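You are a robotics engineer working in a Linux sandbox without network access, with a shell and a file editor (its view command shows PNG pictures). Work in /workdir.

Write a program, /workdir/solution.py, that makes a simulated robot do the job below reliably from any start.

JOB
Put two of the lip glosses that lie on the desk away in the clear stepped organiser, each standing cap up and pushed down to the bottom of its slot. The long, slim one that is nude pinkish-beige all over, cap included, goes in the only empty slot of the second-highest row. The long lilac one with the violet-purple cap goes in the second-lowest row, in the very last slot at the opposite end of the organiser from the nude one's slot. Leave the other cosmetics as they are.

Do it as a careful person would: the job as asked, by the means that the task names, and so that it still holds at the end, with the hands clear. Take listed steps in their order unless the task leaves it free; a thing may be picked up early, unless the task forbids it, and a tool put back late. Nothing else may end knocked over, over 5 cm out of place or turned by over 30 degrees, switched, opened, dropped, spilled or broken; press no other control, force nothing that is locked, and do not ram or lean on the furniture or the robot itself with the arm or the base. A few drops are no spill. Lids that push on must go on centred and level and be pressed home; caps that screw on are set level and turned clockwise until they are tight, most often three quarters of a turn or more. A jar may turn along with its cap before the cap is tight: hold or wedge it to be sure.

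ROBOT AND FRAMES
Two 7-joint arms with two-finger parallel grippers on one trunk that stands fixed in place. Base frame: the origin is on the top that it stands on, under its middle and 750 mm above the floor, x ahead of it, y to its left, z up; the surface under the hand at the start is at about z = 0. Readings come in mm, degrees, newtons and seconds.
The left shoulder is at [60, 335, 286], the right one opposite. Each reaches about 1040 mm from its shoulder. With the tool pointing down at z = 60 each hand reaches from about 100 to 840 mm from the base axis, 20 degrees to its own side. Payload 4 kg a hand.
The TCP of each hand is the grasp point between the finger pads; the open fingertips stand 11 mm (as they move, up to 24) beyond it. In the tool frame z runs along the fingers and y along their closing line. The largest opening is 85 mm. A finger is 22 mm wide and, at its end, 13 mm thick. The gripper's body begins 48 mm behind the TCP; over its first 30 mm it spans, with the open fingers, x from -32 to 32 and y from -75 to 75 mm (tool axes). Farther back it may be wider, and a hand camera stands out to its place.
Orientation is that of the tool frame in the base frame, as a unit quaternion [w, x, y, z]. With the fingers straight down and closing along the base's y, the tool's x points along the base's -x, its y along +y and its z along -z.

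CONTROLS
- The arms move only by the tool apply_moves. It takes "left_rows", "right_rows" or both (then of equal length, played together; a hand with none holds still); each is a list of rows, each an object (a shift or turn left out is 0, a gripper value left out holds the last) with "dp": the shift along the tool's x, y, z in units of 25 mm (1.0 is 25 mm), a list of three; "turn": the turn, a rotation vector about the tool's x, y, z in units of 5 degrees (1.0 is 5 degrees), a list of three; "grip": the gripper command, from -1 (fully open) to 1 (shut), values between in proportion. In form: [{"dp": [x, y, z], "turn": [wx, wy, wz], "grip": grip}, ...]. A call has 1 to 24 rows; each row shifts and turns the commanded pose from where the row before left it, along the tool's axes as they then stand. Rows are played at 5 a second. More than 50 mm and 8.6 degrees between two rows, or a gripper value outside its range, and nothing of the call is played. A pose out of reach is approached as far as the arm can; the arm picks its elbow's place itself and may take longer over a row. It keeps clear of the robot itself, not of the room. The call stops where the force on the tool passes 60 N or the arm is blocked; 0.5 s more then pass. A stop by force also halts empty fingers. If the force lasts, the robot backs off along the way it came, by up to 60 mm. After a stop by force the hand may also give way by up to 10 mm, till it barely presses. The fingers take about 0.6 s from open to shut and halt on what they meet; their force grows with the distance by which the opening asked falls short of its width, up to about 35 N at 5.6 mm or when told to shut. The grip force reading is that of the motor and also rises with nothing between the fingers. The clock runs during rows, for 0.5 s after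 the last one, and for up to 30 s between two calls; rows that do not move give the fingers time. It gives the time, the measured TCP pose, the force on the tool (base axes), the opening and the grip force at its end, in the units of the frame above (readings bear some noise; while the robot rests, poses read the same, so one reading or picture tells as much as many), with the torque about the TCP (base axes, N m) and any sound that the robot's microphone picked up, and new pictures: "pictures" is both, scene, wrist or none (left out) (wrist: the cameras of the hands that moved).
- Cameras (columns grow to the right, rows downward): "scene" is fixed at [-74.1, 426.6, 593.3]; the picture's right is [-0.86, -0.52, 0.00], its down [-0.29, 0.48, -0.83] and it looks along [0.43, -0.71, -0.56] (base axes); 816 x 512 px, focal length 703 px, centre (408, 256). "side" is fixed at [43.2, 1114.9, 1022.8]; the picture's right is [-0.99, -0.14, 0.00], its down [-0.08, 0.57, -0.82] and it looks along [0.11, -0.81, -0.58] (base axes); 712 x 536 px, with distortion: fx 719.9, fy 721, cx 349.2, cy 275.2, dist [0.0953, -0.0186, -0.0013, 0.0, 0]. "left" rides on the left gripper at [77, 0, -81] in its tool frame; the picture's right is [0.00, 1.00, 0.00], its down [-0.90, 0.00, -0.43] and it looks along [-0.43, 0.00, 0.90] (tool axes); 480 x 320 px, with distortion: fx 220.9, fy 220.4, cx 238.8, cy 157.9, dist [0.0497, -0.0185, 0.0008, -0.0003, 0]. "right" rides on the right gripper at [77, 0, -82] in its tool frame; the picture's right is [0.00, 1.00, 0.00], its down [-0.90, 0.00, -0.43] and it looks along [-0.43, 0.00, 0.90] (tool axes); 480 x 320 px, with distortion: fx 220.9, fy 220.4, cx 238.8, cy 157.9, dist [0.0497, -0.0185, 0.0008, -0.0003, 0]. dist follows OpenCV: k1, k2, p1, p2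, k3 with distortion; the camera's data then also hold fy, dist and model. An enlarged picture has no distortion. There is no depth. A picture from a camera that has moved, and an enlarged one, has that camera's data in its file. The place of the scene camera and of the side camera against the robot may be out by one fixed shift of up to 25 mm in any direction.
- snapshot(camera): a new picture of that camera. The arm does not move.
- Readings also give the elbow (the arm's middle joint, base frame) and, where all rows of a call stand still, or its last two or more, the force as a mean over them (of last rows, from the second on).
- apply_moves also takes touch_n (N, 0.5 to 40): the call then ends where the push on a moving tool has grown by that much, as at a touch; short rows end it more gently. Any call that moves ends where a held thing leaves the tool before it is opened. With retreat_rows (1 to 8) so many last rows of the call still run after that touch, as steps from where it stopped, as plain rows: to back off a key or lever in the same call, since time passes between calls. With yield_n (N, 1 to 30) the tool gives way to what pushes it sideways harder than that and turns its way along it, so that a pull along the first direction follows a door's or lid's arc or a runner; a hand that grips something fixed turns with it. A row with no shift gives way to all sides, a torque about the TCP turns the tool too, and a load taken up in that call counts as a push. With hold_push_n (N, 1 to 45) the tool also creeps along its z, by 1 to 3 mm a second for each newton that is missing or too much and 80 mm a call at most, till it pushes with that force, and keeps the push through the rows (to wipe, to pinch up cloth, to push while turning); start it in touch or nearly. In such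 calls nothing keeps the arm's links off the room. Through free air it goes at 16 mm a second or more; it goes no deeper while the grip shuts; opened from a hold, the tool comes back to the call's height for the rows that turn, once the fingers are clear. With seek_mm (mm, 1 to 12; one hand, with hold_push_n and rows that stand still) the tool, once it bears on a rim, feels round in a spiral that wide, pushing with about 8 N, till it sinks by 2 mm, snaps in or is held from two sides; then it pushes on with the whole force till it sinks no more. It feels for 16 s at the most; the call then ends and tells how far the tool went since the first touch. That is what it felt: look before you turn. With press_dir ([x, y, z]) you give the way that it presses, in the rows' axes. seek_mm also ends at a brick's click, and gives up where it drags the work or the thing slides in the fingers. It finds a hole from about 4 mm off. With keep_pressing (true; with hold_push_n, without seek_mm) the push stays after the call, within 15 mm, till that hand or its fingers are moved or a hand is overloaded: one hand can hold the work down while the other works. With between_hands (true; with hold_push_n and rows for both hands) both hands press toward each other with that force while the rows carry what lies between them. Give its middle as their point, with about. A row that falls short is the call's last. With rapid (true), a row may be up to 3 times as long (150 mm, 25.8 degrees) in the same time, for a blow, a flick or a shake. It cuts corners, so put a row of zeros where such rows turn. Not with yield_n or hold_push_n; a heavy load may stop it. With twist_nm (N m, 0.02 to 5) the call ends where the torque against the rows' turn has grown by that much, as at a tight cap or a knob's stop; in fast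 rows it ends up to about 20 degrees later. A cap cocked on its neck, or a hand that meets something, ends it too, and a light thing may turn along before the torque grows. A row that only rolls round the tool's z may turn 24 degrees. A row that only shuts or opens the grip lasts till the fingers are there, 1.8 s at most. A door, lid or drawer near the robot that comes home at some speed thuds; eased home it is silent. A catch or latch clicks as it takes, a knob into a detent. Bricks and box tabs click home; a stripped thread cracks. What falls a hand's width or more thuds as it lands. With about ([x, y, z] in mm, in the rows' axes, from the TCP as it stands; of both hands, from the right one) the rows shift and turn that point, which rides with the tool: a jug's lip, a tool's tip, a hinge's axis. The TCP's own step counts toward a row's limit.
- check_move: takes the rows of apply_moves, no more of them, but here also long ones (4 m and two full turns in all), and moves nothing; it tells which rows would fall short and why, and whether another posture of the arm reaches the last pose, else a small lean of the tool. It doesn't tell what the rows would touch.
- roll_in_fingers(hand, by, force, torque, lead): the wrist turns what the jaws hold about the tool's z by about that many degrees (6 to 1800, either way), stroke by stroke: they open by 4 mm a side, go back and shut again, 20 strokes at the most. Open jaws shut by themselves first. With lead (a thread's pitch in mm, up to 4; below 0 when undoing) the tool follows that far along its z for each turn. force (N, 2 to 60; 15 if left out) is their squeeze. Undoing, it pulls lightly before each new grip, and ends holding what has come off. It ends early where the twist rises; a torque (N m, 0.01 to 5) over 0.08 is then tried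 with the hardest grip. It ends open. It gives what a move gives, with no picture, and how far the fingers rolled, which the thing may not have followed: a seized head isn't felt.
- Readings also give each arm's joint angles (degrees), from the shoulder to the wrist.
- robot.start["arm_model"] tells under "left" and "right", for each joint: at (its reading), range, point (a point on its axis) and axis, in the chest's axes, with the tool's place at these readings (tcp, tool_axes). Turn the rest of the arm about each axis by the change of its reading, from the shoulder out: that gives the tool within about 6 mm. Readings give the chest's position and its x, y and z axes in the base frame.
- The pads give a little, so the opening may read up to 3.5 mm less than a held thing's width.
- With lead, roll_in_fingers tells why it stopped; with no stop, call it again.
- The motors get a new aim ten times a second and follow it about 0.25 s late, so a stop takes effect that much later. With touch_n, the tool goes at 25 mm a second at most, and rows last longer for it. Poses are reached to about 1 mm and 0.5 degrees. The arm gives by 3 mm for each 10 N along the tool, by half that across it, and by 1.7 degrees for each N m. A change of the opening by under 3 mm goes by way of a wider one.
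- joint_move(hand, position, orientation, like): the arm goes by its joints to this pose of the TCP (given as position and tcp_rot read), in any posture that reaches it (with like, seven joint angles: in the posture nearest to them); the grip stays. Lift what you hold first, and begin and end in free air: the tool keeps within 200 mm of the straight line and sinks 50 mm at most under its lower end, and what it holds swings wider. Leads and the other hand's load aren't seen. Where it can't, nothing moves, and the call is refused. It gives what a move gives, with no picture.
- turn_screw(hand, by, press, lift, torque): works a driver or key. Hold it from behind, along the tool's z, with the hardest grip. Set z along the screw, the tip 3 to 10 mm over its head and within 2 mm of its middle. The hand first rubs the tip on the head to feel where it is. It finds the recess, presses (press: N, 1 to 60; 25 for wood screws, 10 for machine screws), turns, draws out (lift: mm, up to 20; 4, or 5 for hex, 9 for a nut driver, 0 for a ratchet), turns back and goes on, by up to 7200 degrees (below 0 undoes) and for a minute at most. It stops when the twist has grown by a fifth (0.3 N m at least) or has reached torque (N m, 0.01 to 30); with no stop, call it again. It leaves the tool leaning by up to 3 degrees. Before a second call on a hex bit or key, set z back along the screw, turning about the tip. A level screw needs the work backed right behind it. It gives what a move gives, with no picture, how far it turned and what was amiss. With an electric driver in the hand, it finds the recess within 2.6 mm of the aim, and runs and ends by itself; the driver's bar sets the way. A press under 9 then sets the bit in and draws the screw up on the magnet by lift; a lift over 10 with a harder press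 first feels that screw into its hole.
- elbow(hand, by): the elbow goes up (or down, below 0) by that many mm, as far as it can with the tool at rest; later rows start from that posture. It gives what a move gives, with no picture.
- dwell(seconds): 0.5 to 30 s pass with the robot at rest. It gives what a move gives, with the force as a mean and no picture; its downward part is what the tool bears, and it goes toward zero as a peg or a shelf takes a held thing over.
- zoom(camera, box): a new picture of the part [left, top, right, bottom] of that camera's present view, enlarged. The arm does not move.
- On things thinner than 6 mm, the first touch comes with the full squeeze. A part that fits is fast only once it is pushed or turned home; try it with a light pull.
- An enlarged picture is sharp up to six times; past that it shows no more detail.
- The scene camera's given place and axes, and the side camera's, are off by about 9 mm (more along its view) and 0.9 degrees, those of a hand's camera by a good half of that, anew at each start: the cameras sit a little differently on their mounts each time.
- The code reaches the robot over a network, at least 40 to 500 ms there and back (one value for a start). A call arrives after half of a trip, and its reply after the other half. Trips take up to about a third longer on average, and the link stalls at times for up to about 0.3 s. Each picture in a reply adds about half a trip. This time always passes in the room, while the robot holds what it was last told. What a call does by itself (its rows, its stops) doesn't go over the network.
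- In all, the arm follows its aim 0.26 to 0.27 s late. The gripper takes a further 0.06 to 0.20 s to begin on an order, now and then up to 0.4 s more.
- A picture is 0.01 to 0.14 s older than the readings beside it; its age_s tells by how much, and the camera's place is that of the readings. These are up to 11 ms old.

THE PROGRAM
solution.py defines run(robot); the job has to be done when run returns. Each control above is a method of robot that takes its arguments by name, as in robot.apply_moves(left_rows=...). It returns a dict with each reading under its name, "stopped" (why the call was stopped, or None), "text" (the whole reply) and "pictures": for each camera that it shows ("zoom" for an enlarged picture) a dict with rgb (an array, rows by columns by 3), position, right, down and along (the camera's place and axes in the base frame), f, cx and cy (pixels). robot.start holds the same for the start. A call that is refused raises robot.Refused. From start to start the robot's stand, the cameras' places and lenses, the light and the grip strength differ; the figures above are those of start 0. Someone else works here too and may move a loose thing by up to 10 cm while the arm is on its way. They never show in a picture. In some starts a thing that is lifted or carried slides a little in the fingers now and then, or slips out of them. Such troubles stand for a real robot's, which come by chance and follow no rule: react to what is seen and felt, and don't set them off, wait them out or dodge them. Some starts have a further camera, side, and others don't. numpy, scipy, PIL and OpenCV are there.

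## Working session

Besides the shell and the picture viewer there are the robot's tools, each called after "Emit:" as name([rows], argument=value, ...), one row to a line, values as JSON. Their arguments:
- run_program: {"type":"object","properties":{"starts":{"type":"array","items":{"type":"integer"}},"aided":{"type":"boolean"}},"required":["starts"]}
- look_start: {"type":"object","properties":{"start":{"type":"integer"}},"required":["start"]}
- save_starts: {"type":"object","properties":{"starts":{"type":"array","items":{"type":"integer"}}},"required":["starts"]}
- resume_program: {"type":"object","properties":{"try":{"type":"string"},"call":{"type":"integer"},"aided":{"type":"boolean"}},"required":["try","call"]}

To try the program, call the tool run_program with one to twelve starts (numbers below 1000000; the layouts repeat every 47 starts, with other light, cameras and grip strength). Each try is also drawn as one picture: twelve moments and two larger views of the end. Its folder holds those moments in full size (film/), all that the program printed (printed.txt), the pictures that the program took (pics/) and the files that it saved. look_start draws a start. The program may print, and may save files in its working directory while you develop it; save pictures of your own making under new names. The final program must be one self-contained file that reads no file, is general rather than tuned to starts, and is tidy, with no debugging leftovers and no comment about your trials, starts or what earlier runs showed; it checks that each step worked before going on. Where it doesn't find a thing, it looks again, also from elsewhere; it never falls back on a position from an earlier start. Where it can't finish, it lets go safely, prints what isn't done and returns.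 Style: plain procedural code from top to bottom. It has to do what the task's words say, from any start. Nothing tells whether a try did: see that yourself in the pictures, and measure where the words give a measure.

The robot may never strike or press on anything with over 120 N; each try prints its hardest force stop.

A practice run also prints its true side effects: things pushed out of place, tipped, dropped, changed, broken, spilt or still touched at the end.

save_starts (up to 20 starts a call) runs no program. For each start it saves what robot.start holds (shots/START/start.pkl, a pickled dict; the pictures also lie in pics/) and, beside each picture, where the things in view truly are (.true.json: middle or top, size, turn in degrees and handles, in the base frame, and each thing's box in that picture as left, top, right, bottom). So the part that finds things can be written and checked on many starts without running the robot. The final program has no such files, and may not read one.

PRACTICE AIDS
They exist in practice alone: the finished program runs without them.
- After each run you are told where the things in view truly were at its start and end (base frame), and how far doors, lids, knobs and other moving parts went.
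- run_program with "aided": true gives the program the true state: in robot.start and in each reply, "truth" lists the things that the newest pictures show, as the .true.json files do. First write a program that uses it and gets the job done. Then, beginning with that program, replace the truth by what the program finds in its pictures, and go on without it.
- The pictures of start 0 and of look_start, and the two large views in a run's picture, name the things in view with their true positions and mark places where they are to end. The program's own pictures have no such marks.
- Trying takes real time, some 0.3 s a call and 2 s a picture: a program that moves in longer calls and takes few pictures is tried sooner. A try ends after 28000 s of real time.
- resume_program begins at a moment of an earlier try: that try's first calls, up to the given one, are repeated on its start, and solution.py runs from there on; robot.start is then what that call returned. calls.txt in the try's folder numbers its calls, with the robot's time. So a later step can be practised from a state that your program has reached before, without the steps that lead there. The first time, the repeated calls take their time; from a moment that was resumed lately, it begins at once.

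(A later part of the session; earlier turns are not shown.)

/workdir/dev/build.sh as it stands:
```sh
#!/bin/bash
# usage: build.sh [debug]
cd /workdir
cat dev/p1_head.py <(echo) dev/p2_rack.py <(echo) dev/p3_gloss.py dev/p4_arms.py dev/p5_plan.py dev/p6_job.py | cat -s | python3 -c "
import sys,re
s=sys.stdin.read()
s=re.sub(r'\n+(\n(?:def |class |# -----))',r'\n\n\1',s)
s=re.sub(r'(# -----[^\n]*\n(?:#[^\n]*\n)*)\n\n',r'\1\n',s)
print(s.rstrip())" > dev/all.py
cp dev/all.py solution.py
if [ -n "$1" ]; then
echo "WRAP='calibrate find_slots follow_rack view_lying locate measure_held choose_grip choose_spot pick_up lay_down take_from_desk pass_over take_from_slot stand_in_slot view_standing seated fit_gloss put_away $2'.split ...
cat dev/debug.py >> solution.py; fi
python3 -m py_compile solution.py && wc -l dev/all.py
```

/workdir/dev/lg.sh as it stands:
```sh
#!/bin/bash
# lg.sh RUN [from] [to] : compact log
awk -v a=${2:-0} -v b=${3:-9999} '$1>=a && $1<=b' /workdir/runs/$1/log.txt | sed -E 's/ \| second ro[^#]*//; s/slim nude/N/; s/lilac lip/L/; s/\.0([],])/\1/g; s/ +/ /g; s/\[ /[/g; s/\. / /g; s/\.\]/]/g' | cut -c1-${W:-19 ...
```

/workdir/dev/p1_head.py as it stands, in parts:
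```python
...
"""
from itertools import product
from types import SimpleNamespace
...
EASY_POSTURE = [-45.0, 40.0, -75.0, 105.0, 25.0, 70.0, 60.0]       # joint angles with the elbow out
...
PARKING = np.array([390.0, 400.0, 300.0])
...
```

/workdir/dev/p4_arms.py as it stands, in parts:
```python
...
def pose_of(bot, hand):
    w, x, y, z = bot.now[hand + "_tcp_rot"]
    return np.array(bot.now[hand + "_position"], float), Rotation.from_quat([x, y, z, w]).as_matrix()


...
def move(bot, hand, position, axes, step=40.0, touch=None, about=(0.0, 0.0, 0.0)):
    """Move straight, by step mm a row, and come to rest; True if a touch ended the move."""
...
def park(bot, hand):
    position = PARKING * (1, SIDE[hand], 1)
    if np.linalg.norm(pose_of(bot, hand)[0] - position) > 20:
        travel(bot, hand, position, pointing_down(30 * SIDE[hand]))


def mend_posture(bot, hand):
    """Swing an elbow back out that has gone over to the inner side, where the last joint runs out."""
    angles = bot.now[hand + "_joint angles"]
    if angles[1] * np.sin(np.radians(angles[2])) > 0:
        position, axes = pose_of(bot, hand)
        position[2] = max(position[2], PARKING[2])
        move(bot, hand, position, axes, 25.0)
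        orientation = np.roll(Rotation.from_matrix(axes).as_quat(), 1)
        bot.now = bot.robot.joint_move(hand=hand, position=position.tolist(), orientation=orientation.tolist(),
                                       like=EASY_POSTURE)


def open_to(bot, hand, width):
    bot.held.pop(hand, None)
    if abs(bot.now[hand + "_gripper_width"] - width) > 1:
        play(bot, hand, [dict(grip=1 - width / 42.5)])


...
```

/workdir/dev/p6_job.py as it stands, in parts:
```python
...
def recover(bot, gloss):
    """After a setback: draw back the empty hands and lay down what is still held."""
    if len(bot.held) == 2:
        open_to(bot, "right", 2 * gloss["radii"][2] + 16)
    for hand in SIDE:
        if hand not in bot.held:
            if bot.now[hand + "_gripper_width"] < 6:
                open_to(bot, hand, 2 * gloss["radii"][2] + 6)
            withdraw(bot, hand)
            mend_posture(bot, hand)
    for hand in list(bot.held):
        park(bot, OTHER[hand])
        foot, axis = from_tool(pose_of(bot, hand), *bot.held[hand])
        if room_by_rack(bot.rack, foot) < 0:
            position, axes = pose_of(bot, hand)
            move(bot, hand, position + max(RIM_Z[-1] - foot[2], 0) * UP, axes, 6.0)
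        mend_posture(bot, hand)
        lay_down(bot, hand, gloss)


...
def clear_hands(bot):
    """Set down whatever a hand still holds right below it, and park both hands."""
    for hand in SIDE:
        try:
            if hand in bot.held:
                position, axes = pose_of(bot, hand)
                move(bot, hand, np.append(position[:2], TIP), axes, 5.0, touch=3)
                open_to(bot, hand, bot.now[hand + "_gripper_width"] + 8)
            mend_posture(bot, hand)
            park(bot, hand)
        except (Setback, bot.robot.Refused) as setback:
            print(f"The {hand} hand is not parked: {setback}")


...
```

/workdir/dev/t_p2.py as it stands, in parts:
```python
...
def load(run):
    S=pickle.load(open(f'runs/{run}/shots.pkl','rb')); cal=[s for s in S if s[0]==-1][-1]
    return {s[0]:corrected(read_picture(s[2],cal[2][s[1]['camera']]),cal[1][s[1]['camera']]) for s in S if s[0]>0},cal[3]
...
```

Emit:
run_program(starts=[8,9,11,13,14,15], aided=true)

```text
start 8: the program ran to its end; ended at 346 s after 171 calls; force stops 0; side effects: none; picture: runs/012_start8/film.png
truly, at the start (base frame, mm): slim nude lip gloss middle [364.0, 76.0, 7.0], turned -83.0 degrees; third row sixth slot top [402.0, -79.0, 16.0], turned -89.0 degrees; lilac lip gloss middle [266.0, 45.0, 8.0], turned -6.0 degrees; second row first slot top [375.0, 50.0, 8.0], turned -89.0 degrees; brick-red lip gloss wand middle [428.0, -80.0, 95.0], turned -90.0 degrees; pink rosette lip gloss wand middle [427.0, -24.0, 102.0], turned -90.0 degrees; dove-topped lip gloss wand middle [428.0, -54.0, 93.0], turned -90.0 degrees; dark teal lip gloss wand middle [427.0, 3.0, 103.0], turned -90.0 degrees; pink pearl lip gloss wand middle [402.0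, -55.0, 77.0], turned -90.0 degrees; black-capped terracotta lip gloss wand middle [402.0, -31.0, 78.0], turned -90.0 degrees; lilac highlighter pen cap middle [570.0, 365.0, 123.0], turned -58.0 degrees; plum lip gloss wand middle [427.0, 28.0, 103.0], turned -90.0 degrees; grey-capped pen cap middle [556.0, 376.0, 119.0], turned -59.0 degrees; brick-red lip gloss middle [428.0, -80.0, 71.0], turned -90.0 degrees; black-capped rosewood lip gloss wand middle [401.0, -5.0, 78.0], turned -90.0 degrees; green-capped pen cap middle [552.0, 392.0, 123.0], turned -59.0 degrees
truly, at the end (base frame, mm): slim nude lip gloss middle [403.0, -80.0, 58.0], turned -178.0 degrees; third row sixth slot top [402.0, -79.0, 16.0], turned -89.0 degrees; lilac lip gloss middle [374.0, 50.0, 44.0], turned 159.0 degrees; second row first slot top [375.0, 50.0, 8.0], turned -89.0 degrees; sweet tub lid middle [451.0, -479.0, 109.0], turned -128.0 degrees; green-capped pen cap middle [552.0, 392.0, 123.0], turned -59.0 degrees; mint pen cap middle [566.0, 421.0, 130.0], turned -59.0 degrees; grey-capped pen cap middle [556.0, 376.0, 119.0], turned -59.0 degrees; grey-blue click pen button middle [598.0, 427.0, 168.0], slid to -0.0 (shut 0.0, open 5.0); lilac highlighter pen cap middle [570.0, 365.0, 123.0], turned -58.0 degrees; short black pen cap middle [581.0, 425.0, 123.0], turned -58.0 degrees; black sunglasses middle [548.0, -331.0, 94.0], turned -98.0 degrees; white and lime pen button middle [614.0, 413.0, 166.0], slid to -0.0 (shut 0.0, open 5.0); red sweet tub middle [451.0, -479.0, 56.0], turned -128.0 degrees; cream jar lid middle [298.0, -473.0, 50.0], turned -115.0 degrees; powder compact lid middle [400.0, -416.0, 25.0], turned to 0.1 degrees (shut 0.0, open 100.0)
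truly, parts that move: white and lime pen button slides from 0 (shut) to 5 (open) mm: -0 at the start, -0 to -0 on the way, -0 at the end; grey-blue click pen button slides from 0 (shut) to 5 (open) mm: -0 at the start, -0 to -0 on the way, -0 at the end; powder compact lid turns from 0 (shut) to 100 (open) degrees: 0.1 at the start, 0.1 to 0.1 on the way, 0.1 at the end
The nude gloss stands in its slot.
The lilac gloss stands in its slot.

start 9: the program ran to its end; ended at 443 s after 206 calls; force stops 0; side effects: none; picture: runs/012_start9/film.png
truly, at the start (base frame, mm): slim nude lip gloss middle [364.0, 26.0, 7.0], turned -83.0 degrees; third row sixth slot top [402.0, -129.0, 16.0], turned -89.0 degrees; lilac lip gloss middle [266.0, -5.0, 8.0], turned -6.0 degrees; second row first slot top [375.0, 0.0, 8.0], turned -89.0 degrees; beige square lip gloss wand middle [427.0, 0.0, 103.0], turned -90.0 degrees; plum lip gloss wand middle [427.0, -22.0, 103.0], turned -90.0 degrees; square dusty pink lip gloss wand middle [401.0, -1.0, 79.0], turned -90.0 degrees; dark teal lip gloss wand middle [427.0, -47.0, 103.0], turned -90.0 degrees; square mauve-pink lip gloss wand middle [401.0, -27.0, 78.0], turned -90.0 degrees; beige square lip gloss middle [427.0, 0.0, 74.0], turned -90.0 degrees; plum lip gloss middle [427.0, -22.0, 75.0], turned -90.0 degrees; pink rosette lip gloss wand middle [427.0, -74.0, 102.0], turned -90.0 degrees; grey-blue glasses sleeve middle [593.0, -345.0, 122.0], turned -90.0 degrees; black-capped rosewood lip gloss wand middle [401.0, -55.0, 78.0], turned -90.0 degrees; square dusty pink lip gloss middle [401.0, -1.0, 54.0], turned -90.0 degrees; black sunglasses middle [548.0, -381.0, 94.0], turned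 -98.0 degrees
truly, at the end (base frame, mm): slim nude lip gloss middle [403.0, -129.0, 58.0], turned -179.0 degrees; third row sixth slot top [402.0, -129.0, 16.0], turned -89.0 degrees; lilac lip gloss middle [375.0, -1.0, 44.0], turned -177.0 degrees; second row first slot top [375.0, 0.0, 8.0], turned -89.0 degrees; sweet tub lid middle [451.0, -530.0, 109.0], turned -128.0 degrees; green-capped pen cap middle [552.0, 342.0, 123.0], turned -59.0 degrees; mint pen cap middle [566.0, 371.0, 130.0], turned -59.0 degrees; grey-capped pen cap middle [557.0, 326.0, 119.0], turned -59.0 degrees; black sunglasses middle [548.0, -381.0, 94.0], turned -98.0 degrees; short black pen cap middle [581.0, 375.0, 123.0], turned -58.0 degrees; lilac highlighter pen cap middle [570.0, 315.0, 123.0], turned -58.0 degrees; grey-blue glasses sleeve middle [593.0, -345.0, 122.0], turned -90.0 degrees; small wire sunglasses middle [528.0, -331.0, 65.0], turned -90.0 degrees; gold pen cap middle [618.0, 346.0, 148.0], turned -59.0 degrees; powder compact lid middle [400.0, -466.0, 25.0], turned to 0.1 degrees (shut 0.0, open 100.0); pale pink basket right handle middle [569.0, -401.0, 79.0], turned to -0.0 degrees (shut 0.0, open 104.0)
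truly, parts that move: powder compact lid turns from 0 (shut) to 100 (open) degrees: 0.1 at the start, 0.1 to 0.1 on the way, 0.1 at the end; pale pink basket right handle turns from 0 (shut) to 104 (open) degrees: -0 at the start, -0 to -0 on the way, -0 at the end
The nude gloss stands in its slot.
Setback with the lilac gloss: it slipped out of the fingers
The lilac gloss stands in its slot.

start 11: the program ran to its end; ended at 330 s after 175 calls; force stops 0; side effects: none; picture: runs/012_start11/film.png
truly, at the start (base frame, mm): slim nude lip gloss middle [364.0, 76.0, 7.0], turned -83.0 degrees; third row sixth slot top [402.0, -79.0, 16.0], turned -89.0 degrees; lilac lip gloss middle [266.0, 45.0, 8.0], turned -6.0 degrees; second row first slot top [375.0, 50.0, 8.0], turned -89.0 degrees; lilac highlighter pen cap middle [570.0, 365.0, 123.0], turned -58.0 degrees; grey-capped pen cap middle [556.0, 376.0, 119.0], turned -59.0 degrees; green-capped pen cap middle [552.0, 392.0, 123.0], turned -59.0 degrees; black gel pen cap middle [615.0, 380.0, 138.0], turned -59.0 degrees; grey-blue click pen button middle [598.0, 427.0, 168.0], slid to -0.0 (shut 0.0, open 5.0); brick-red lip gloss wand middle [428.0, -80.0, 95.0], turned -90.0 degrees; mint pen cap middle [566.0, 421.0, 130.0], turned -59.0 degrees; pink spotted pen middle [601.0, 368.0, 92.0], turned -59.0 degrees; short black pen cap middle [581.0, 425.0, 123.0], turned -58.0 degrees; white ballpoint pen middle [586.0, 365.0, 74.0], turned -58.0 degrees; dove-topped lip gloss wand middle [428.0, -54.0, 93.0], turned -90.0 degrees; lilac highlighter pen middle [572.0, 369.0, 66.0], turned -58.0 degrees
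truly, at the end (base frame, mm): slim nude lip gloss middle [403.0, -80.0, 58.0], turned -178.0 degrees; third row sixth slot top [402.0, -79.0, 16.0], turned -89.0 degrees; lilac lip gloss middle [374.0, 50.0, 44.0], turned 160.0 degrees; second row first slot top [375.0, 50.0, 8.0], turned -89.0 degrees; sweet tub lid middle [451.0, -479.0, 109.0], turned -128.0 degrees; green-capped pen cap middle [552.0, 392.0, 123.0], turned -59.0 degrees; mint pen cap middle [566.0, 421.0, 130.0], turned -59.0 degrees; grey-capped pen cap middle [556.0, 376.0, 119.0], turned -59.0 degrees; grey-blue click pen button middle [598.0, 427.0, 168.0], slid to -0.0 (shut 0.0, open 5.0); lilac highlighter pen cap middle [570.0, 365.0, 123.0], turned -58.0 degrees; short black pen cap middle [581.0, 425.0, 123.0], turned -58.0 degrees; black sunglasses middle [548.0, -331.0, 94.0], turned -98.0 degrees; red sweet tub middle [451.0, -479.0, 56.0], turned -128.0 degrees; cream jar lid middle [298.0, -473.0, 50.0], turned -115.0 degrees; black gel pen cap middle [615.0, 380.0, 138.0], turned -59.0 degrees; powder compact lid middle [400.0, -416.0, 25.0], turned to 0.1 degrees (shut 0.0, open 100.0)
truly, parts that move: grey-blue click pen button slides from 0 (shut) to 5 (open) mm: -0 at the start, -0 to -0 on the way, -0 at the end; powder compact lid turns from 0 (shut) to 100 (open) degrees: 0.1 at the start, 0.1 to 0.1 on the way, 0.1 at the end
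The nude gloss stands in its slot.
The lilac gloss stands in its slot.

start 13: the program ran to its end; ended at 370 s after 181 calls; force stops 0; side effects: none; picture: runs/012_start13/film.png
truly, at the start (base frame, mm): slim nude lip gloss middle [364.0, 126.0, 7.0], turned -83.0 degrees; third row sixth slot top [402.0, -29.0, 16.0], turned -89.0 degrees; lilac lip gloss middle [266.0, 95.0, 8.0], turned -6.0 degrees; second row first slot top [375.0, 100.0, 8.0], turned -89.0 degrees; brick-red lip gloss wand middle [428.0, -30.0, 95.0], turned -90.0 degrees; grey-capped pen cap middle [556.0, 426.0, 119.0], turned -59.0 degrees; green-capped pen cap middle [552.0, 442.0, 123.0], turned -59.0 degrees; dove-topped lip gloss wand middle [428.0, -4.0, 93.0], turned -90.0 degrees; pink rosette lip gloss wand middle [427.0, 26.0, 102.0], turned -90.0 degrees; pink pearl lip gloss wand middle [402.0, -5.0, 77.0], turned -90.0 degrees; mint pen cap middle [566.0, 471.0, 130.0], turned -59.0 degrees; black gel pen cap middle [615.0, 430.0, 138.0], turned -59.0 degrees; brick-red lip gloss middle [428.0, -30.0, 71.0], turned -90.0 degrees; dark teal lip gloss wand middle [427.0, 53.0, 103.0], turned -90.0 degrees; black-capped terracotta lip gloss wand middle [402.0, 19.0, 78.0], turned -90.0 degrees; gold pen cap middle [618.0, 446.0, 148.0], turned -59.0 degrees
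truly, at the end (base frame, mm): slim nude lip gloss middle [402.0, -28.0, 58.0], turned -179.0 degrees; third row sixth slot top [402.0, -29.0, 16.0], turned -89.0 degrees; lilac lip gloss middle [377.0, 100.0, 44.0], turned 158.0 degrees; second row first slot top [375.0, 100.0, 8.0], turned -89.0 degrees; sweet tub lid middle [451.0, -429.0, 109.0], turned -128.0 degrees; green-capped pen cap middle [552.0, 442.0, 123.0], turned -59.0 degrees; grey-capped pen cap middle [556.0, 426.0, 119.0], turned -59.0 degrees; mint pen cap middle [566.0, 471.0, 130.0], turned -59.0 degrees; red sweet tub middle [451.0, -429.0, 56.0], turned -128.0 degrees; cream jar lid middle [298.0, -423.0, 50.0], turned -115.0 degrees; short black pen cap middle [581.0, 475.0, 123.0], turned -58.0 degrees; gold pen cap middle [618.0, 446.0, 148.0], turned -59.0 degrees; black gel pen cap middle [615.0, 430.0, 138.0], turned -59.0 degrees; powder compact lid middle [400.0, -366.0, 25.0], turned to 0.1 degrees (shut 0.0, open 100.0); black sunglasses middle [548.0, -281.0, 94.0], turned -98.0 degrees; grey-blue basket right handle middle [566.0, -451.0, 79.0], turned to -0.0 degrees (shut 0.0, open 104.0)
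truly, parts that move: powder compact lid turns from 0 (shut) to 100 (open) degrees: 0.1 at the start, 0.1 to 0.1 on the way, 0.1 at the end; grey-blue basket right handle turns from 0 (shut) to 104 (open) degrees: -0 at the start, -0 to -0 on the way, -0 at the end
The nude gloss stands in its slot.
The lilac gloss stands in its slot.

start 14: the program ran to its end; ended at 367 s after 173 calls; force stops 0; side effects: none; picture: runs/012_start14/film.png
truly, at the start (base frame, mm): slim nude lip gloss middle [364.0, 76.0, 7.0], turned -83.0 degrees; third row sixth slot top [402.0, -79.0, 16.0], turned -89.0 degrees; lilac lip gloss middle [266.0, 45.0, 8.0], turned -6.0 degrees; second row first slot top [375.0, 50.0, 8.0], turned -89.0 degrees; brick-red lip gloss wand middle [428.0, -80.0, 95.0], turned -90.0 degrees; lilac highlighter pen cap middle [570.0, 365.0, 123.0], turned -58.0 degrees; pink rosette lip gloss wand middle [427.0, -24.0, 102.0], turned -90.0 degrees; grey-capped pen cap middle [557.0, 376.0, 119.0], turned -59.0 degrees; dove-topped lip gloss wand middle [428.0, -54.0, 93.0], turned -90.0 degrees; green-capped pen cap middle [552.0, 392.0, 123.0], turned -59.0 degrees; pink pearl lip gloss wand middle [402.0, -55.0, 77.0], turned -90.0 degrees; dark teal lip gloss wand middle [427.0, 3.0, 103.0], turned -90.0 degrees; black gel pen cap middle [615.0, 380.0, 138.0], turned -59.0 degrees; black-capped terracotta lip gloss wand middle [402.0, -31.0, 78.0], turned -90.0 degrees; gold pen cap middle [618.0, 396.0, 148.0], turned -59.0 degrees; grey-blue click pen button middle [598.0, 426.0, 168.0], slid to -0.0 (shut 0.0, open 5.0)
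truly, at the end (base frame, mm): slim nude lip gloss middle [402.0, -80.0, 58.0], turned -179.0 degrees; third row sixth slot top [402.0, -79.0, 16.0], turned -89.0 degrees; lilac lip gloss middle [376.0, 49.0, 44.0], turned 159.0 degrees; second row first slot top [375.0, 50.0, 8.0], turned -89.0 degrees; sweet tub lid middle [451.0, -480.0, 109.0], turned -128.0 degrees; green-capped pen cap middle [552.0, 392.0, 123.0], turned -59.0 degrees; mint pen cap middle [566.0, 421.0, 130.0], turned -59.0 degrees; grey-capped pen cap middle [557.0, 376.0, 119.0], turned -59.0 degrees; grey-blue click pen button middle [598.0, 426.0, 168.0], slid to -0.0 (shut 0.0, open 5.0); lilac highlighter pen cap middle [570.0, 365.0, 123.0], turned -58.0 degrees; short black pen cap middle [581.0, 425.0, 123.0], turned -58.0 degrees; black sunglasses middle [548.0, -331.0, 94.0], turned -98.0 degrees; white and lime pen button middle [614.0, 413.0, 166.0], slid to -0.0 (shut 0.0, open 5.0); red sweet tub middle [451.0, -480.0, 56.0], turned -128.0 degrees; cream jar lid middle [298.0, -473.0, 50.0], turned -115.0 degrees; powder compact lid middle [400.0, -416.0, 25.0], turned to 0.1 degrees (shut 0.0, open 100.0)
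truly, parts that move: grey-blue click pen button slides from 0 (shut) to 5 (open) mm: -0 at the start, -0 to -0 on the way, -0 at the end; white and lime pen button slides from 0 (shut) to 5 (open) mm: -0 at the start, -0 to -0 on the way, -0 at the end; powder compact lid turns from 0 (shut) to 100 (open) degrees: 0.1 at the start, 0.1 to 0.1 on the way, 0.1 at the end
The nude gloss stands in its slot.
The lilac gloss stands in its slot.

start 15: the program ran to its end; ended at 380 s after 182 calls; force stops 0; side effects: none; picture: runs/012_start15/film.png
truly, at the start (base frame, mm): slim nude lip gloss middle [364.0, 26.0, 7.0], turned -83.0 degrees; third row sixth slot top [402.0, -129.0, 16.0], turned -89.0 degrees; lilac lip gloss middle [266.0, -5.0, 8.0], turned -6.0 degrees; second row first slot top [375.0, 0.0, 8.0], turned -89.0 degrees; brick-red lip gloss wand middle [428.0, -130.0, 95.0], turned -90.0 degrees; pink rosette lip gloss wand middle [427.0, -74.0, 102.0], turned -90.0 degrees; dove-topped lip gloss wand middle [428.0, -104.0, 93.0], turned -90.0 degrees; lilac highlighter pen cap middle [570.0, 315.0, 123.0], turned -58.0 degrees; pink pearl lip gloss wand middle [402.0, -105.0, 77.0], turned -90.0 degrees; grey-capped pen cap middle [556.0, 326.0, 119.0], turned -59.0 degrees; dark teal lip gloss wand middle [427.0, -47.0, 103.0], turned -90.0 degrees; green-capped pen cap middle [552.0, 342.0, 123.0], turned -59.0 degrees; black-capped terracotta lip gloss wand middle [402.0, -81.0, 78.0], turned -90.0 degrees; brick-red lip gloss middle [428.0, -130.0, 71.0], turned -90.0 degrees; plum lip gloss wand middle [427.0, -22.0, 103.0], turned -90.0 degrees; black-capped rosewood lip gloss wand middle [401.0, -55.0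, 78.0], turned -90.0 degrees
truly, at the end (base frame, mm): slim nude lip gloss middle [401.0, -128.0, 58.0], turned 180.0 degrees; third row sixth slot top [402.0, -129.0, 16.0], turned -89.0 degrees; lilac lip gloss middle [374.0, 0.0, 44.0], turned 155.0 degrees; second row first slot top [375.0, 0.0, 8.0], turned -89.0 degrees; sweet tub lid middle [451.0, -530.0, 109.0], turned -128.0 degrees; mint pen cap middle [566.0, 371.0, 130.0], turned -59.0 degrees; green-capped pen cap middle [552.0, 342.0, 123.0], turned -59.0 degrees; grey-blue click pen button middle [598.0, 377.0, 168.0], slid to -0.0 (shut 0.0, open 5.0); grey-capped pen cap middle [556.0, 326.0, 119.0], turned -59.0 degrees; black sunglasses middle [548.0, -381.0, 94.0], turned -98.0 degrees; short black pen cap middle [581.0, 375.0, 123.0], turned -58.0 degrees; lilac highlighter pen cap middle [570.0, 315.0, 123.0], turned -58.0 degrees; grey-blue glasses sleeve middle [594.0, -345.0, 122.0], turned -90.0 degrees; small wire sunglasses middle [528.0, -331.0, 65.0], turned -90.0 degrees; gold pen cap middle [618.0, 346.0, 148.0], turned -59.0 degrees; powder compact lid middle [400.0, -466.0, 25.0], turned to 0.1 degrees (shut 0.0, open 100.0)
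truly, parts that move: grey-blue click pen button slides from 0 (shut) to 5 (open) mm: -0 at the start, -0 to -0 on the way, -0 at the end; powder compact lid turns from 0 (shut) to 100 (open) degrees: 0.1 at the start, 0.1 to 0.1 on the way, 0.1 at the end
The nude gloss stands in its slot.
The lilac gloss stands in its slot.
```

```bash
cd /workdir; python3 dev/events.py 012_start{8,9,11,13,14,15} | cut -c1-200; grep -c . runs/012_start*/printed.txt; grep -h "JOINT_MOVE\|leant" runs/012*/log.txt | head; grep -h "choose_grip\|choose_spot" runs/012_start{9,13}/log.txt
```

```text
== 012_start8
== 012_start9
  138 l li LOST 7.0s after grip at [342 221 26], hand now [360 244 110], thing [359 218 10] y-172.0 t87.0
   ! 138 it slipped out of the fingers
== 012_start11
== 012_start13
== 012_start14
== 012_start15
runs/012_start11/printed.txt:2
runs/012_start13/printed.txt:2
runs/012_start14/printed.txt:2
runs/012_start15/printed.txt:2
runs/012_start8/printed.txt:2
runs/012_start9/printed.txt:3
 98  191.7   JOINT_MOVE [ -65.   50. -110.  101.   46.   98.  104.]
101  213.0   JOINT_MOVE [ -66.   51. -111.  101.   47.   98.  104.]
 99  214.8   JOINT_MOVE [ -66.   50. -111.  101.   47.   98.  104.]
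 96  210.9   JOINT_MOVE [ -66.   50. -111.  101.   46.   98.  104.]
 96  200.3   JOINT_MOVE [ -66.   50. -110.  101.   46.   98.  104.]
 29   61.2    > choose_grip = (left, (-3.00, 2.51, 0), 0) [0.9s]
 29   61.2    > choose_spot = [360. 220.   0.] [0.1s]
 49  107.2    > choose_grip = (left, (55.00, 182.15, 0), True) [0.9s]
105  226.2    > choose_grip = (left, (19.00, 84.80, -1.80), 0) [1.1s]
105  226.2    > choose_spot = [360. 220.   0.] [0.1s]
126  276.7    > choose_grip = (left, (31.00, 180.63, 0), True) [0.8s]
156  342.9    > choose_grip = (left, (31.00, 98.31, 0), True) [0.8s]
156  342.9    > choose_spot = [360. 220.   0.] [0.1s]
 29   58.3    > choose_grip = (left, (-3.00, 2.53, 0), 0) [0.8s]
 29   58.3    > choose_spot = [390. 330.   0.] [0.1s]
 49  101.3    > choose_grip = (left, (55.00, 181.52, 0), True) [0.8s]
109  223.8    > choose_grip = (left, (25.00, 84.94, -1.80), 0) [0.9s]
109  223.8    > choose_spot = [390. 330.   0.] [0.1s]
131  272.4    > choose_grip = (left, (31.00, 180.25, 0), True) [0.8s]
```

View /workdir/runs/012_start13/film.png

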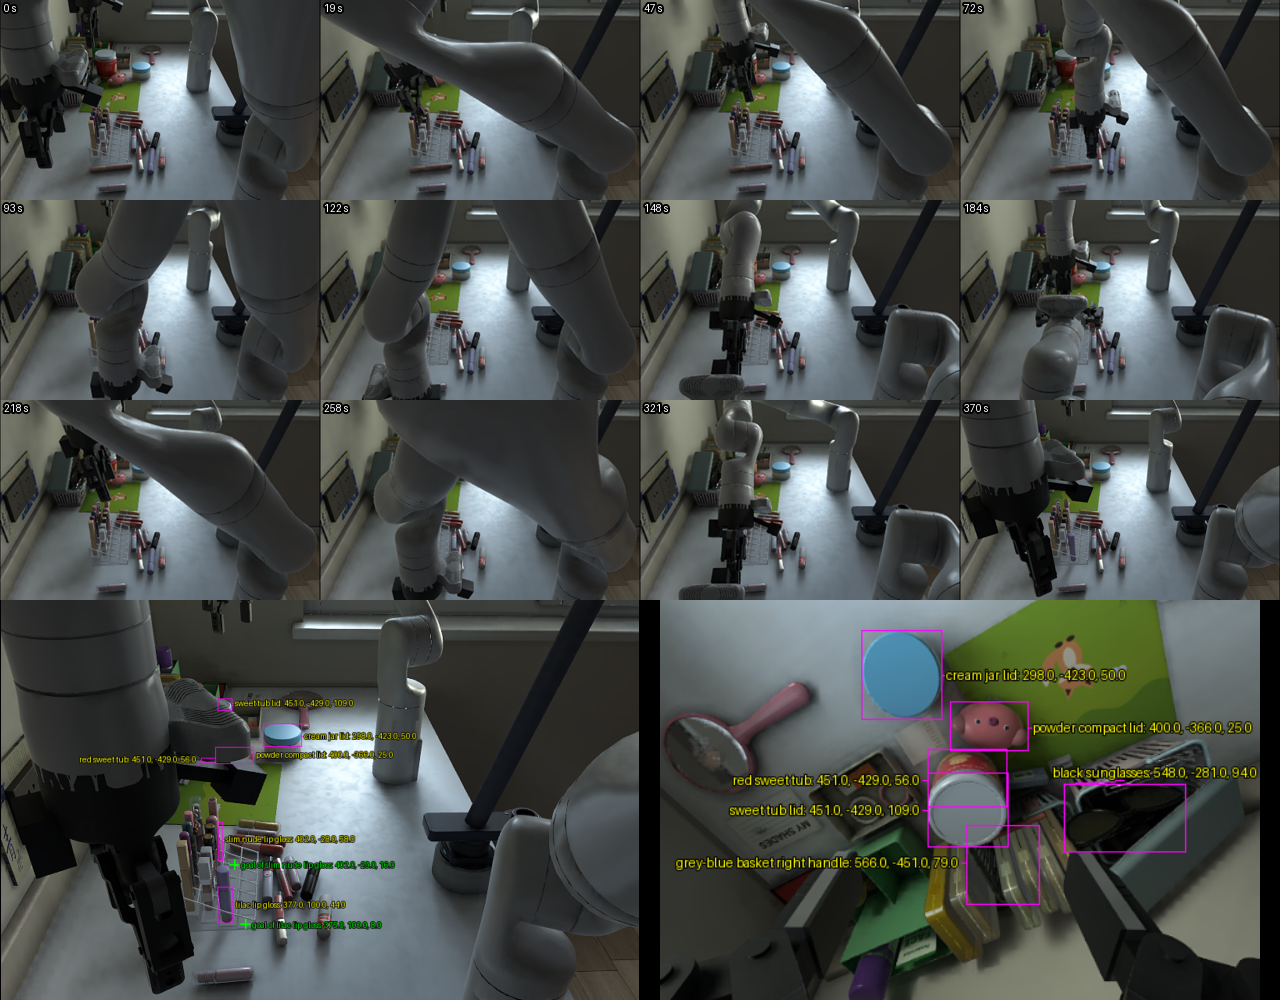

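```bash
cd /workdir && for r in 012_start8 012_start9 012_start13 012_start11; do echo $r; grep -E " \. l |JOINT" runs/$r/log.txt | sed -E 's/# .*//; s/ +/ /g; s/F \[[^]]*\]//' | grep -B6 -A1 JOINT; done
```

```text
012_start8
 60 126.4 . l 21 [378.8 295.9 122.1] w 13.2  q [-75 71 -81 120 34 49 70] 
 69 141.5 . l 1 [378.8 295.9 122. ] w 29.3  q [-75 71 -81 120 34 49 70] 
 70 143.8 . l 8 [378.2 380.3 208.3] w 29.3  q [-84 68 -92 107 25 71 77] 
 75 158.8 . l 9 [361.6 75.7 214.7] w 29.3  q [-55 84 -83 132 24 14 69] 
 76 160.3 . l 1 [361.5 75.9 214.4] w 85.3  q [-55 84 -83 132 24 14 69] 
 86 179.8 . l 21 [391.3 399.5 301.6] w 85.1  q [ -67 46 -107 101 44 95 108] 
 96 200.3 JOINT_MOVE [ -66. 50. -110. 101. 46. 98. 104.]
 97 203.5 . l 12 [371.3 -15.4 209.6] w 85.1  q [ 7 54 -80 83 45 86 94] 
012_start9
012_start13
 61 132.1 . l 21 [391.8 345.5 120.7] w 13.4  q [-78 71 -79 112 30 57 80] 
 72 150.3 . l 1 [391.7 345.3 120.5] w 29.2  q [-78 71 -79 113 30 56 81] 
 73 152.5 . l 7 [392.4 431.5 206.2] w 29.2  q [-84 67 -86 98 22 77 87] 
 78 167.8 . l 9 [362.1 126.4 213.6] w 29.2  q [-64 84 -83 130 16 25 79] 
 79 169.4 . l 1 [362.1 126.5 213.5] w 85.3  q [-64 85 -83 130 16 25 79] 
 91 191.5 . l 21 [390.7 401.8 300.1] w 85.3  q [ -69 44 -104 101 42 92 111] 
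101 213.0 JOINT_MOVE [ -66. 51. -111. 101. 47. 98. 104.]
102 216.0 . l 11 [371.1 33.1 211.4] w 85.3  q [ 0 51 -79 90 42 84 98] 
012_start11
 60 120.7 . l 21 [379.8 295.1 119.4] w 13.0  q [-75 73 -81 120 35 50 70] 
 71 136.6 . l 1 [379.8 295. 120.3] w 28.8  q [-75 72 -82 120 35 49 70] 
 72 138.5 . l 7 [379.9 379.7 205.2] w 28.8  q [-84 69 -91 106 26 71 77] 
 77 152.9 . l 9 [364.1 75.4 213.2] w 28.8  q [-55 84 -83 132 25 14 68] 
 78 154.5 . l 1 [364.5 75. 213.1] w 85.1  q [-55 84 -83 132 25 14 68] 
 88 172.8 . l 21 [391.4 400.6 300.6] w 85.1  q [ -68 47 -108 101 44 95 108] 
 98 191.7 JOINT_MOVE [ -65. 50. -110. 101. 46. 98. 104.]
 99 194.7 . l 12 [371.1 -16.4 208.2] w 85.1  q [ 8 55 -80 83 46 87 94] 
```

```bash
cd /workdir && python3 - <<'EOF'
import pickle
for s in pickle.load(open('runs/012_start8/shots.pkl','rb')):
    if s[0]>70 and s[0]<100: print(s[0], s[3]['left_joint angles'], s[3]['right_joint angles'])
EOF
sed -n 84,99p runs/012_start8/calls.txt; dev/lg.sh 012_start8 86 98 | cut -c1-120
```

```text
72 [-84.3, 68.2, -91.8, 106.9, 25.4, 71.0, 76.6] [52.7, 37.7, -6.6, 73.6, 3.8, 69.0, 121.0]
74 [-84.3, 68.2, -91.7, 106.9, 25.4, 71.0, 76.6] [34.3, 18.7, -6.7, 105.7, 2.8, 55.6, 138.6]
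77 [-55.0, 84.4, -83.0, 132.1, 24.1, 14.1, 69.2] [34.3, 18.7, -6.7, 105.7, 2.8, 55.6, 138.6]
78 [-55.0, 84.4, -83.0, 132.1, 24.1, 14.1, 69.2] [34.3, 18.7, -6.7, 105.7, 2.8, 55.6, 138.6]
88 [-67.3, 46.4, -107.2, 100.6, 44.0, 95.0, 108.0] [35.3, 28.4, -9.2, 88.7, -1.5, 69.3, 136.7]
91 [-67.3, 46.4, -107.1, 100.6, 44.0, 95.0, 108.0] [41.6, 5.9, -14.3, 123.4, 16.4, 36.6, 138.5]
93 [-67.3, 46.4, -107.2, 100.6, 44.0, 94.9, 108.0] [63.7, 22.4, -5.2, 100.2, 22.3, 60.6, 75.5]
98 [7.3, 54.5, -79.6, 83.3, 45.1, 86.2, 94.5] [-66.3, 50.1, -110.5, 100.9, 46.3, 98.0, 104.4]
84 173.8 s apply_moves
85 174.9 s apply_moves
86 179.8 s apply_moves
87 181.1 s apply_moves
88 181.2 s zoom
89 182.8 s apply_moves
90 185.3 s apply_moves
91 185.5 s zoom
92 188.5 s apply_moves
93 188.6 s zoom
94 192.1 s apply_moves
95 193.2 s apply_moves
96 200.3 s joint_move
97 203.5 s apply_moves
98 203.7 s zoom
99 205.7 s apply_moves
 86 179.8  l 21 [391.3 399.5 301.6] w 85.1 F [-1.1 0 -0.3] q [-67 46 -107 101 44 95 108] # N [403, -80, 58] y-178.0 t0 |
 87 181.1  r 3 [372.1 -14.1 209.4] w 20.0 F [0.4 -0.1 0.6] q [35 28 -9 89 -2 69 137] # N [403, -80, 58] y-178.0 t0 | L [
 88 181.1 > follow_rack = True [0.1s] rack [388.2 -14.7 0.7]
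 89 182.8  r 1 [372.3 -14.4 209.7] w 85.0 F [-0.4 0 -0.7] q [35 28 -9 89 -2 69 137] # N [403, -80, 58] y-178.0 t0 | L [2
 90 185.3  r 9 [304.7 -56.1 211.2] w 85.0 F [-0.1 0.2 0.9] q [42 6 -14 123 16 37 138] # N [403, -80, 58] y-178.0 t0 | L 
 92 188.5  r 11 [304.4 23.3 211.2] w 85.0 F [0.1 0.2 0.3] q [64 22 -5 100 22 61 76] # N [403, -80, 58] y-178.0 t0 | L [2
 93 188.5 > fit_gloss = ([401.7 -80.2 16.6], [0.008 0 1 ], 1.00, 3.42) [0.1s]
 93 188.5 > view_standing = ([401.7 -80.2 16.6], [0.008 0 1 ]) [0.2s]
 93 188.5 > seated = True [0.0s]
 93 188.5 > put_away = True [5.8s]
 94 192.1  r 13 [389.7 -401.6 300.3] w 85.0 F [-0.5 -0.4 0 ] q [8 5 24 103 -2 72 166] # N [403, -80, 58] y-178.0 t0 | L 
 95 193.2  r 2 [389.7 -401.1 300.4] w 85.0 F [0.4 -0.4 -0.5] q [9 5 23 103 -2 72 166] # N [403, -80, 58] y-178.0 t0 | L 
 96 200.3 JOINT_MOVE [-66 50 -110 101 46 98 104]
 97 203.5  l 12 [371.3 -15.4 209.6] w 85.1 F [0 -0.1 0.2] q [7 54 -80 83 45 86 94] # N [403, -80, 58] y-178.0 t0 | L [26
 98 203.5 > follow_rack = True [0.0s] rack [388.2 -14.1 0.7]
```

```bash
cd /workdir && python3 - <<'EOF'
s=open('dev/p4_arms.py').read()
a=s.index("def mend_posture"); b=s.index("def open_to")
s=s[:a]+'''def mend_posture(bot, hand):
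    """Swing an elbow back out that has gone over to the inner side, where the joints run out."""
    angles = bot.now[hand + "_joint angles"]
    if angles[1] < 0 or angles[2] > 15:
        position, axes = pose_of(bot, hand)
        position[2] = max(position[2], PARKING[2])
        move(bot, hand, position, axes, 25.0)
        orientation = np.roll(Rotation.from_matrix(axes).as_quat(), 1).tolist()
        with suppress(bot.robot.Refused):
            bot.now = bot.robot.joint_move(hand=hand, position=position.tolist(), orientation=orientation,
                                           like=EASY_POSTURE)


'''+s[b:]
open('dev/p4_arms.py','w').write(s)
s=open('dev/p1_head.py').read().replace("from itertools import product","from contextlib import suppress\nfrom itertools import product"); open('dev/p1_head.py','w').write(s)
s=open('dev/p6_job.py').read().replace("""            mend_posture(bot, hand)
            park(bot, hand)
""","""            park(bot, hand)
            mend_posture(bot, hand)
"""); open('dev/p6_job.py','w').write(s)
EOF
dev/build.sh debug
cat > dev/moved.py <<'EOF'
import pickle,sys,numpy as np,os
for run in sys.argv[1:]:
    f=f'/workdir/runs/{run}/shots.pkl'
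    if not os.path.exists(f): continue
    first={}; out={}
    for s in pickle.load(open(f,'rb')):
        if s[0]<0 or len(s)<5 or s[4] is None: continue
        for x in (s[4] if isinstance(s[4],list) else s[4]['things']):
            c=np.array(x.get('centre',x.get('top')),float); first.setdefault(x['name'],(c,x['yaw']))
            d=np.linalg.norm(c-first[x['name']][0])
            if d>2.5 and not x['name'].startswith(('slim nude','lilac lip')): out[x['name']]=(s[0] if x['name'] not in out else out[x['name']][0],round(d),round(x['yaw']-first[x['name']][1]))
    print(run,len(first),out)
EOF
python3 dev/moved.py $(ls runs | grep -E "^0(09|10|12)")
```

```text
1131 dev/all.pyTraceback (most recent call last):
  File "/workdir/dev/moved.py", line 9, in <module>
    c=np.array(x.get('centre',x.get('top')),float); first.setdefault(x['name'],(c,x['yaw']))
                                                                                  ~^^^^^^^
KeyError: 'yaw'
```

```bash
cd /workdir && sed -i "s/x\['yaw'\]/x.get('yaw',0)/g" dev/moved.py && python3 dev/moved.py $(ls runs | grep -E "^0(09|10|12)") | cut -c1-250; python3 - <<'EOF'
import pickle
S=pickle.load(open('/workdir/runs/012_start8/shots.pkl','rb'))
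names=set()
for s in S:
    if s[0]>0:
        for x in (s[4] if isinstance(s[4],list) else s[4]['things']): names.add(x['name'])
print(len(names), sorted(n for n in names if 'pen' not in n and 'wand' not in n))
EOF
```

```text
009_start1 47 {}
009_start2 47 {}
009_start3 45 {}
009_start4 53 {}
009_start5 56 {}
009_start6 52 {'black lipstick cap': (180, 13, 181), 'black lipstick': (186, 12, 181)}
010_start10 55 {}
010_start11 54 {}
010_start12 57 {}
010_start7 55 {}
010_start8 53 {}
010_start9 52 {}
012_start11 53 {}
012_start13 54 {}
012_start14 53 {}
012_start15 50 {}
012_start8 54 {}
012_start9 52 {}
54 ['beige square lip gloss', 'black lipstick', 'black lipstick cap', 'black sunglasses', 'black-capped rosewood lip gloss', 'blush pink lip gloss', 'brick-red lip gloss', 'coral lip gloss', 'dark teal lip gloss', 'dove-topped lip gloss', 'frosted pink lip gloss', 'lilac lip gloss', 'pink pearl lip gloss', 'pink rosette lip gloss', 'plum lip gloss', 'red and white lipstick', 'red and white lipstick cap', 'rose lip gloss', 'second row first slot', 'slim nude lip gloss', 'square dusty pink lip gloss', 'square mauve-pink lip gloss', 'sweet tub lid', 'third row sixth slot']
```

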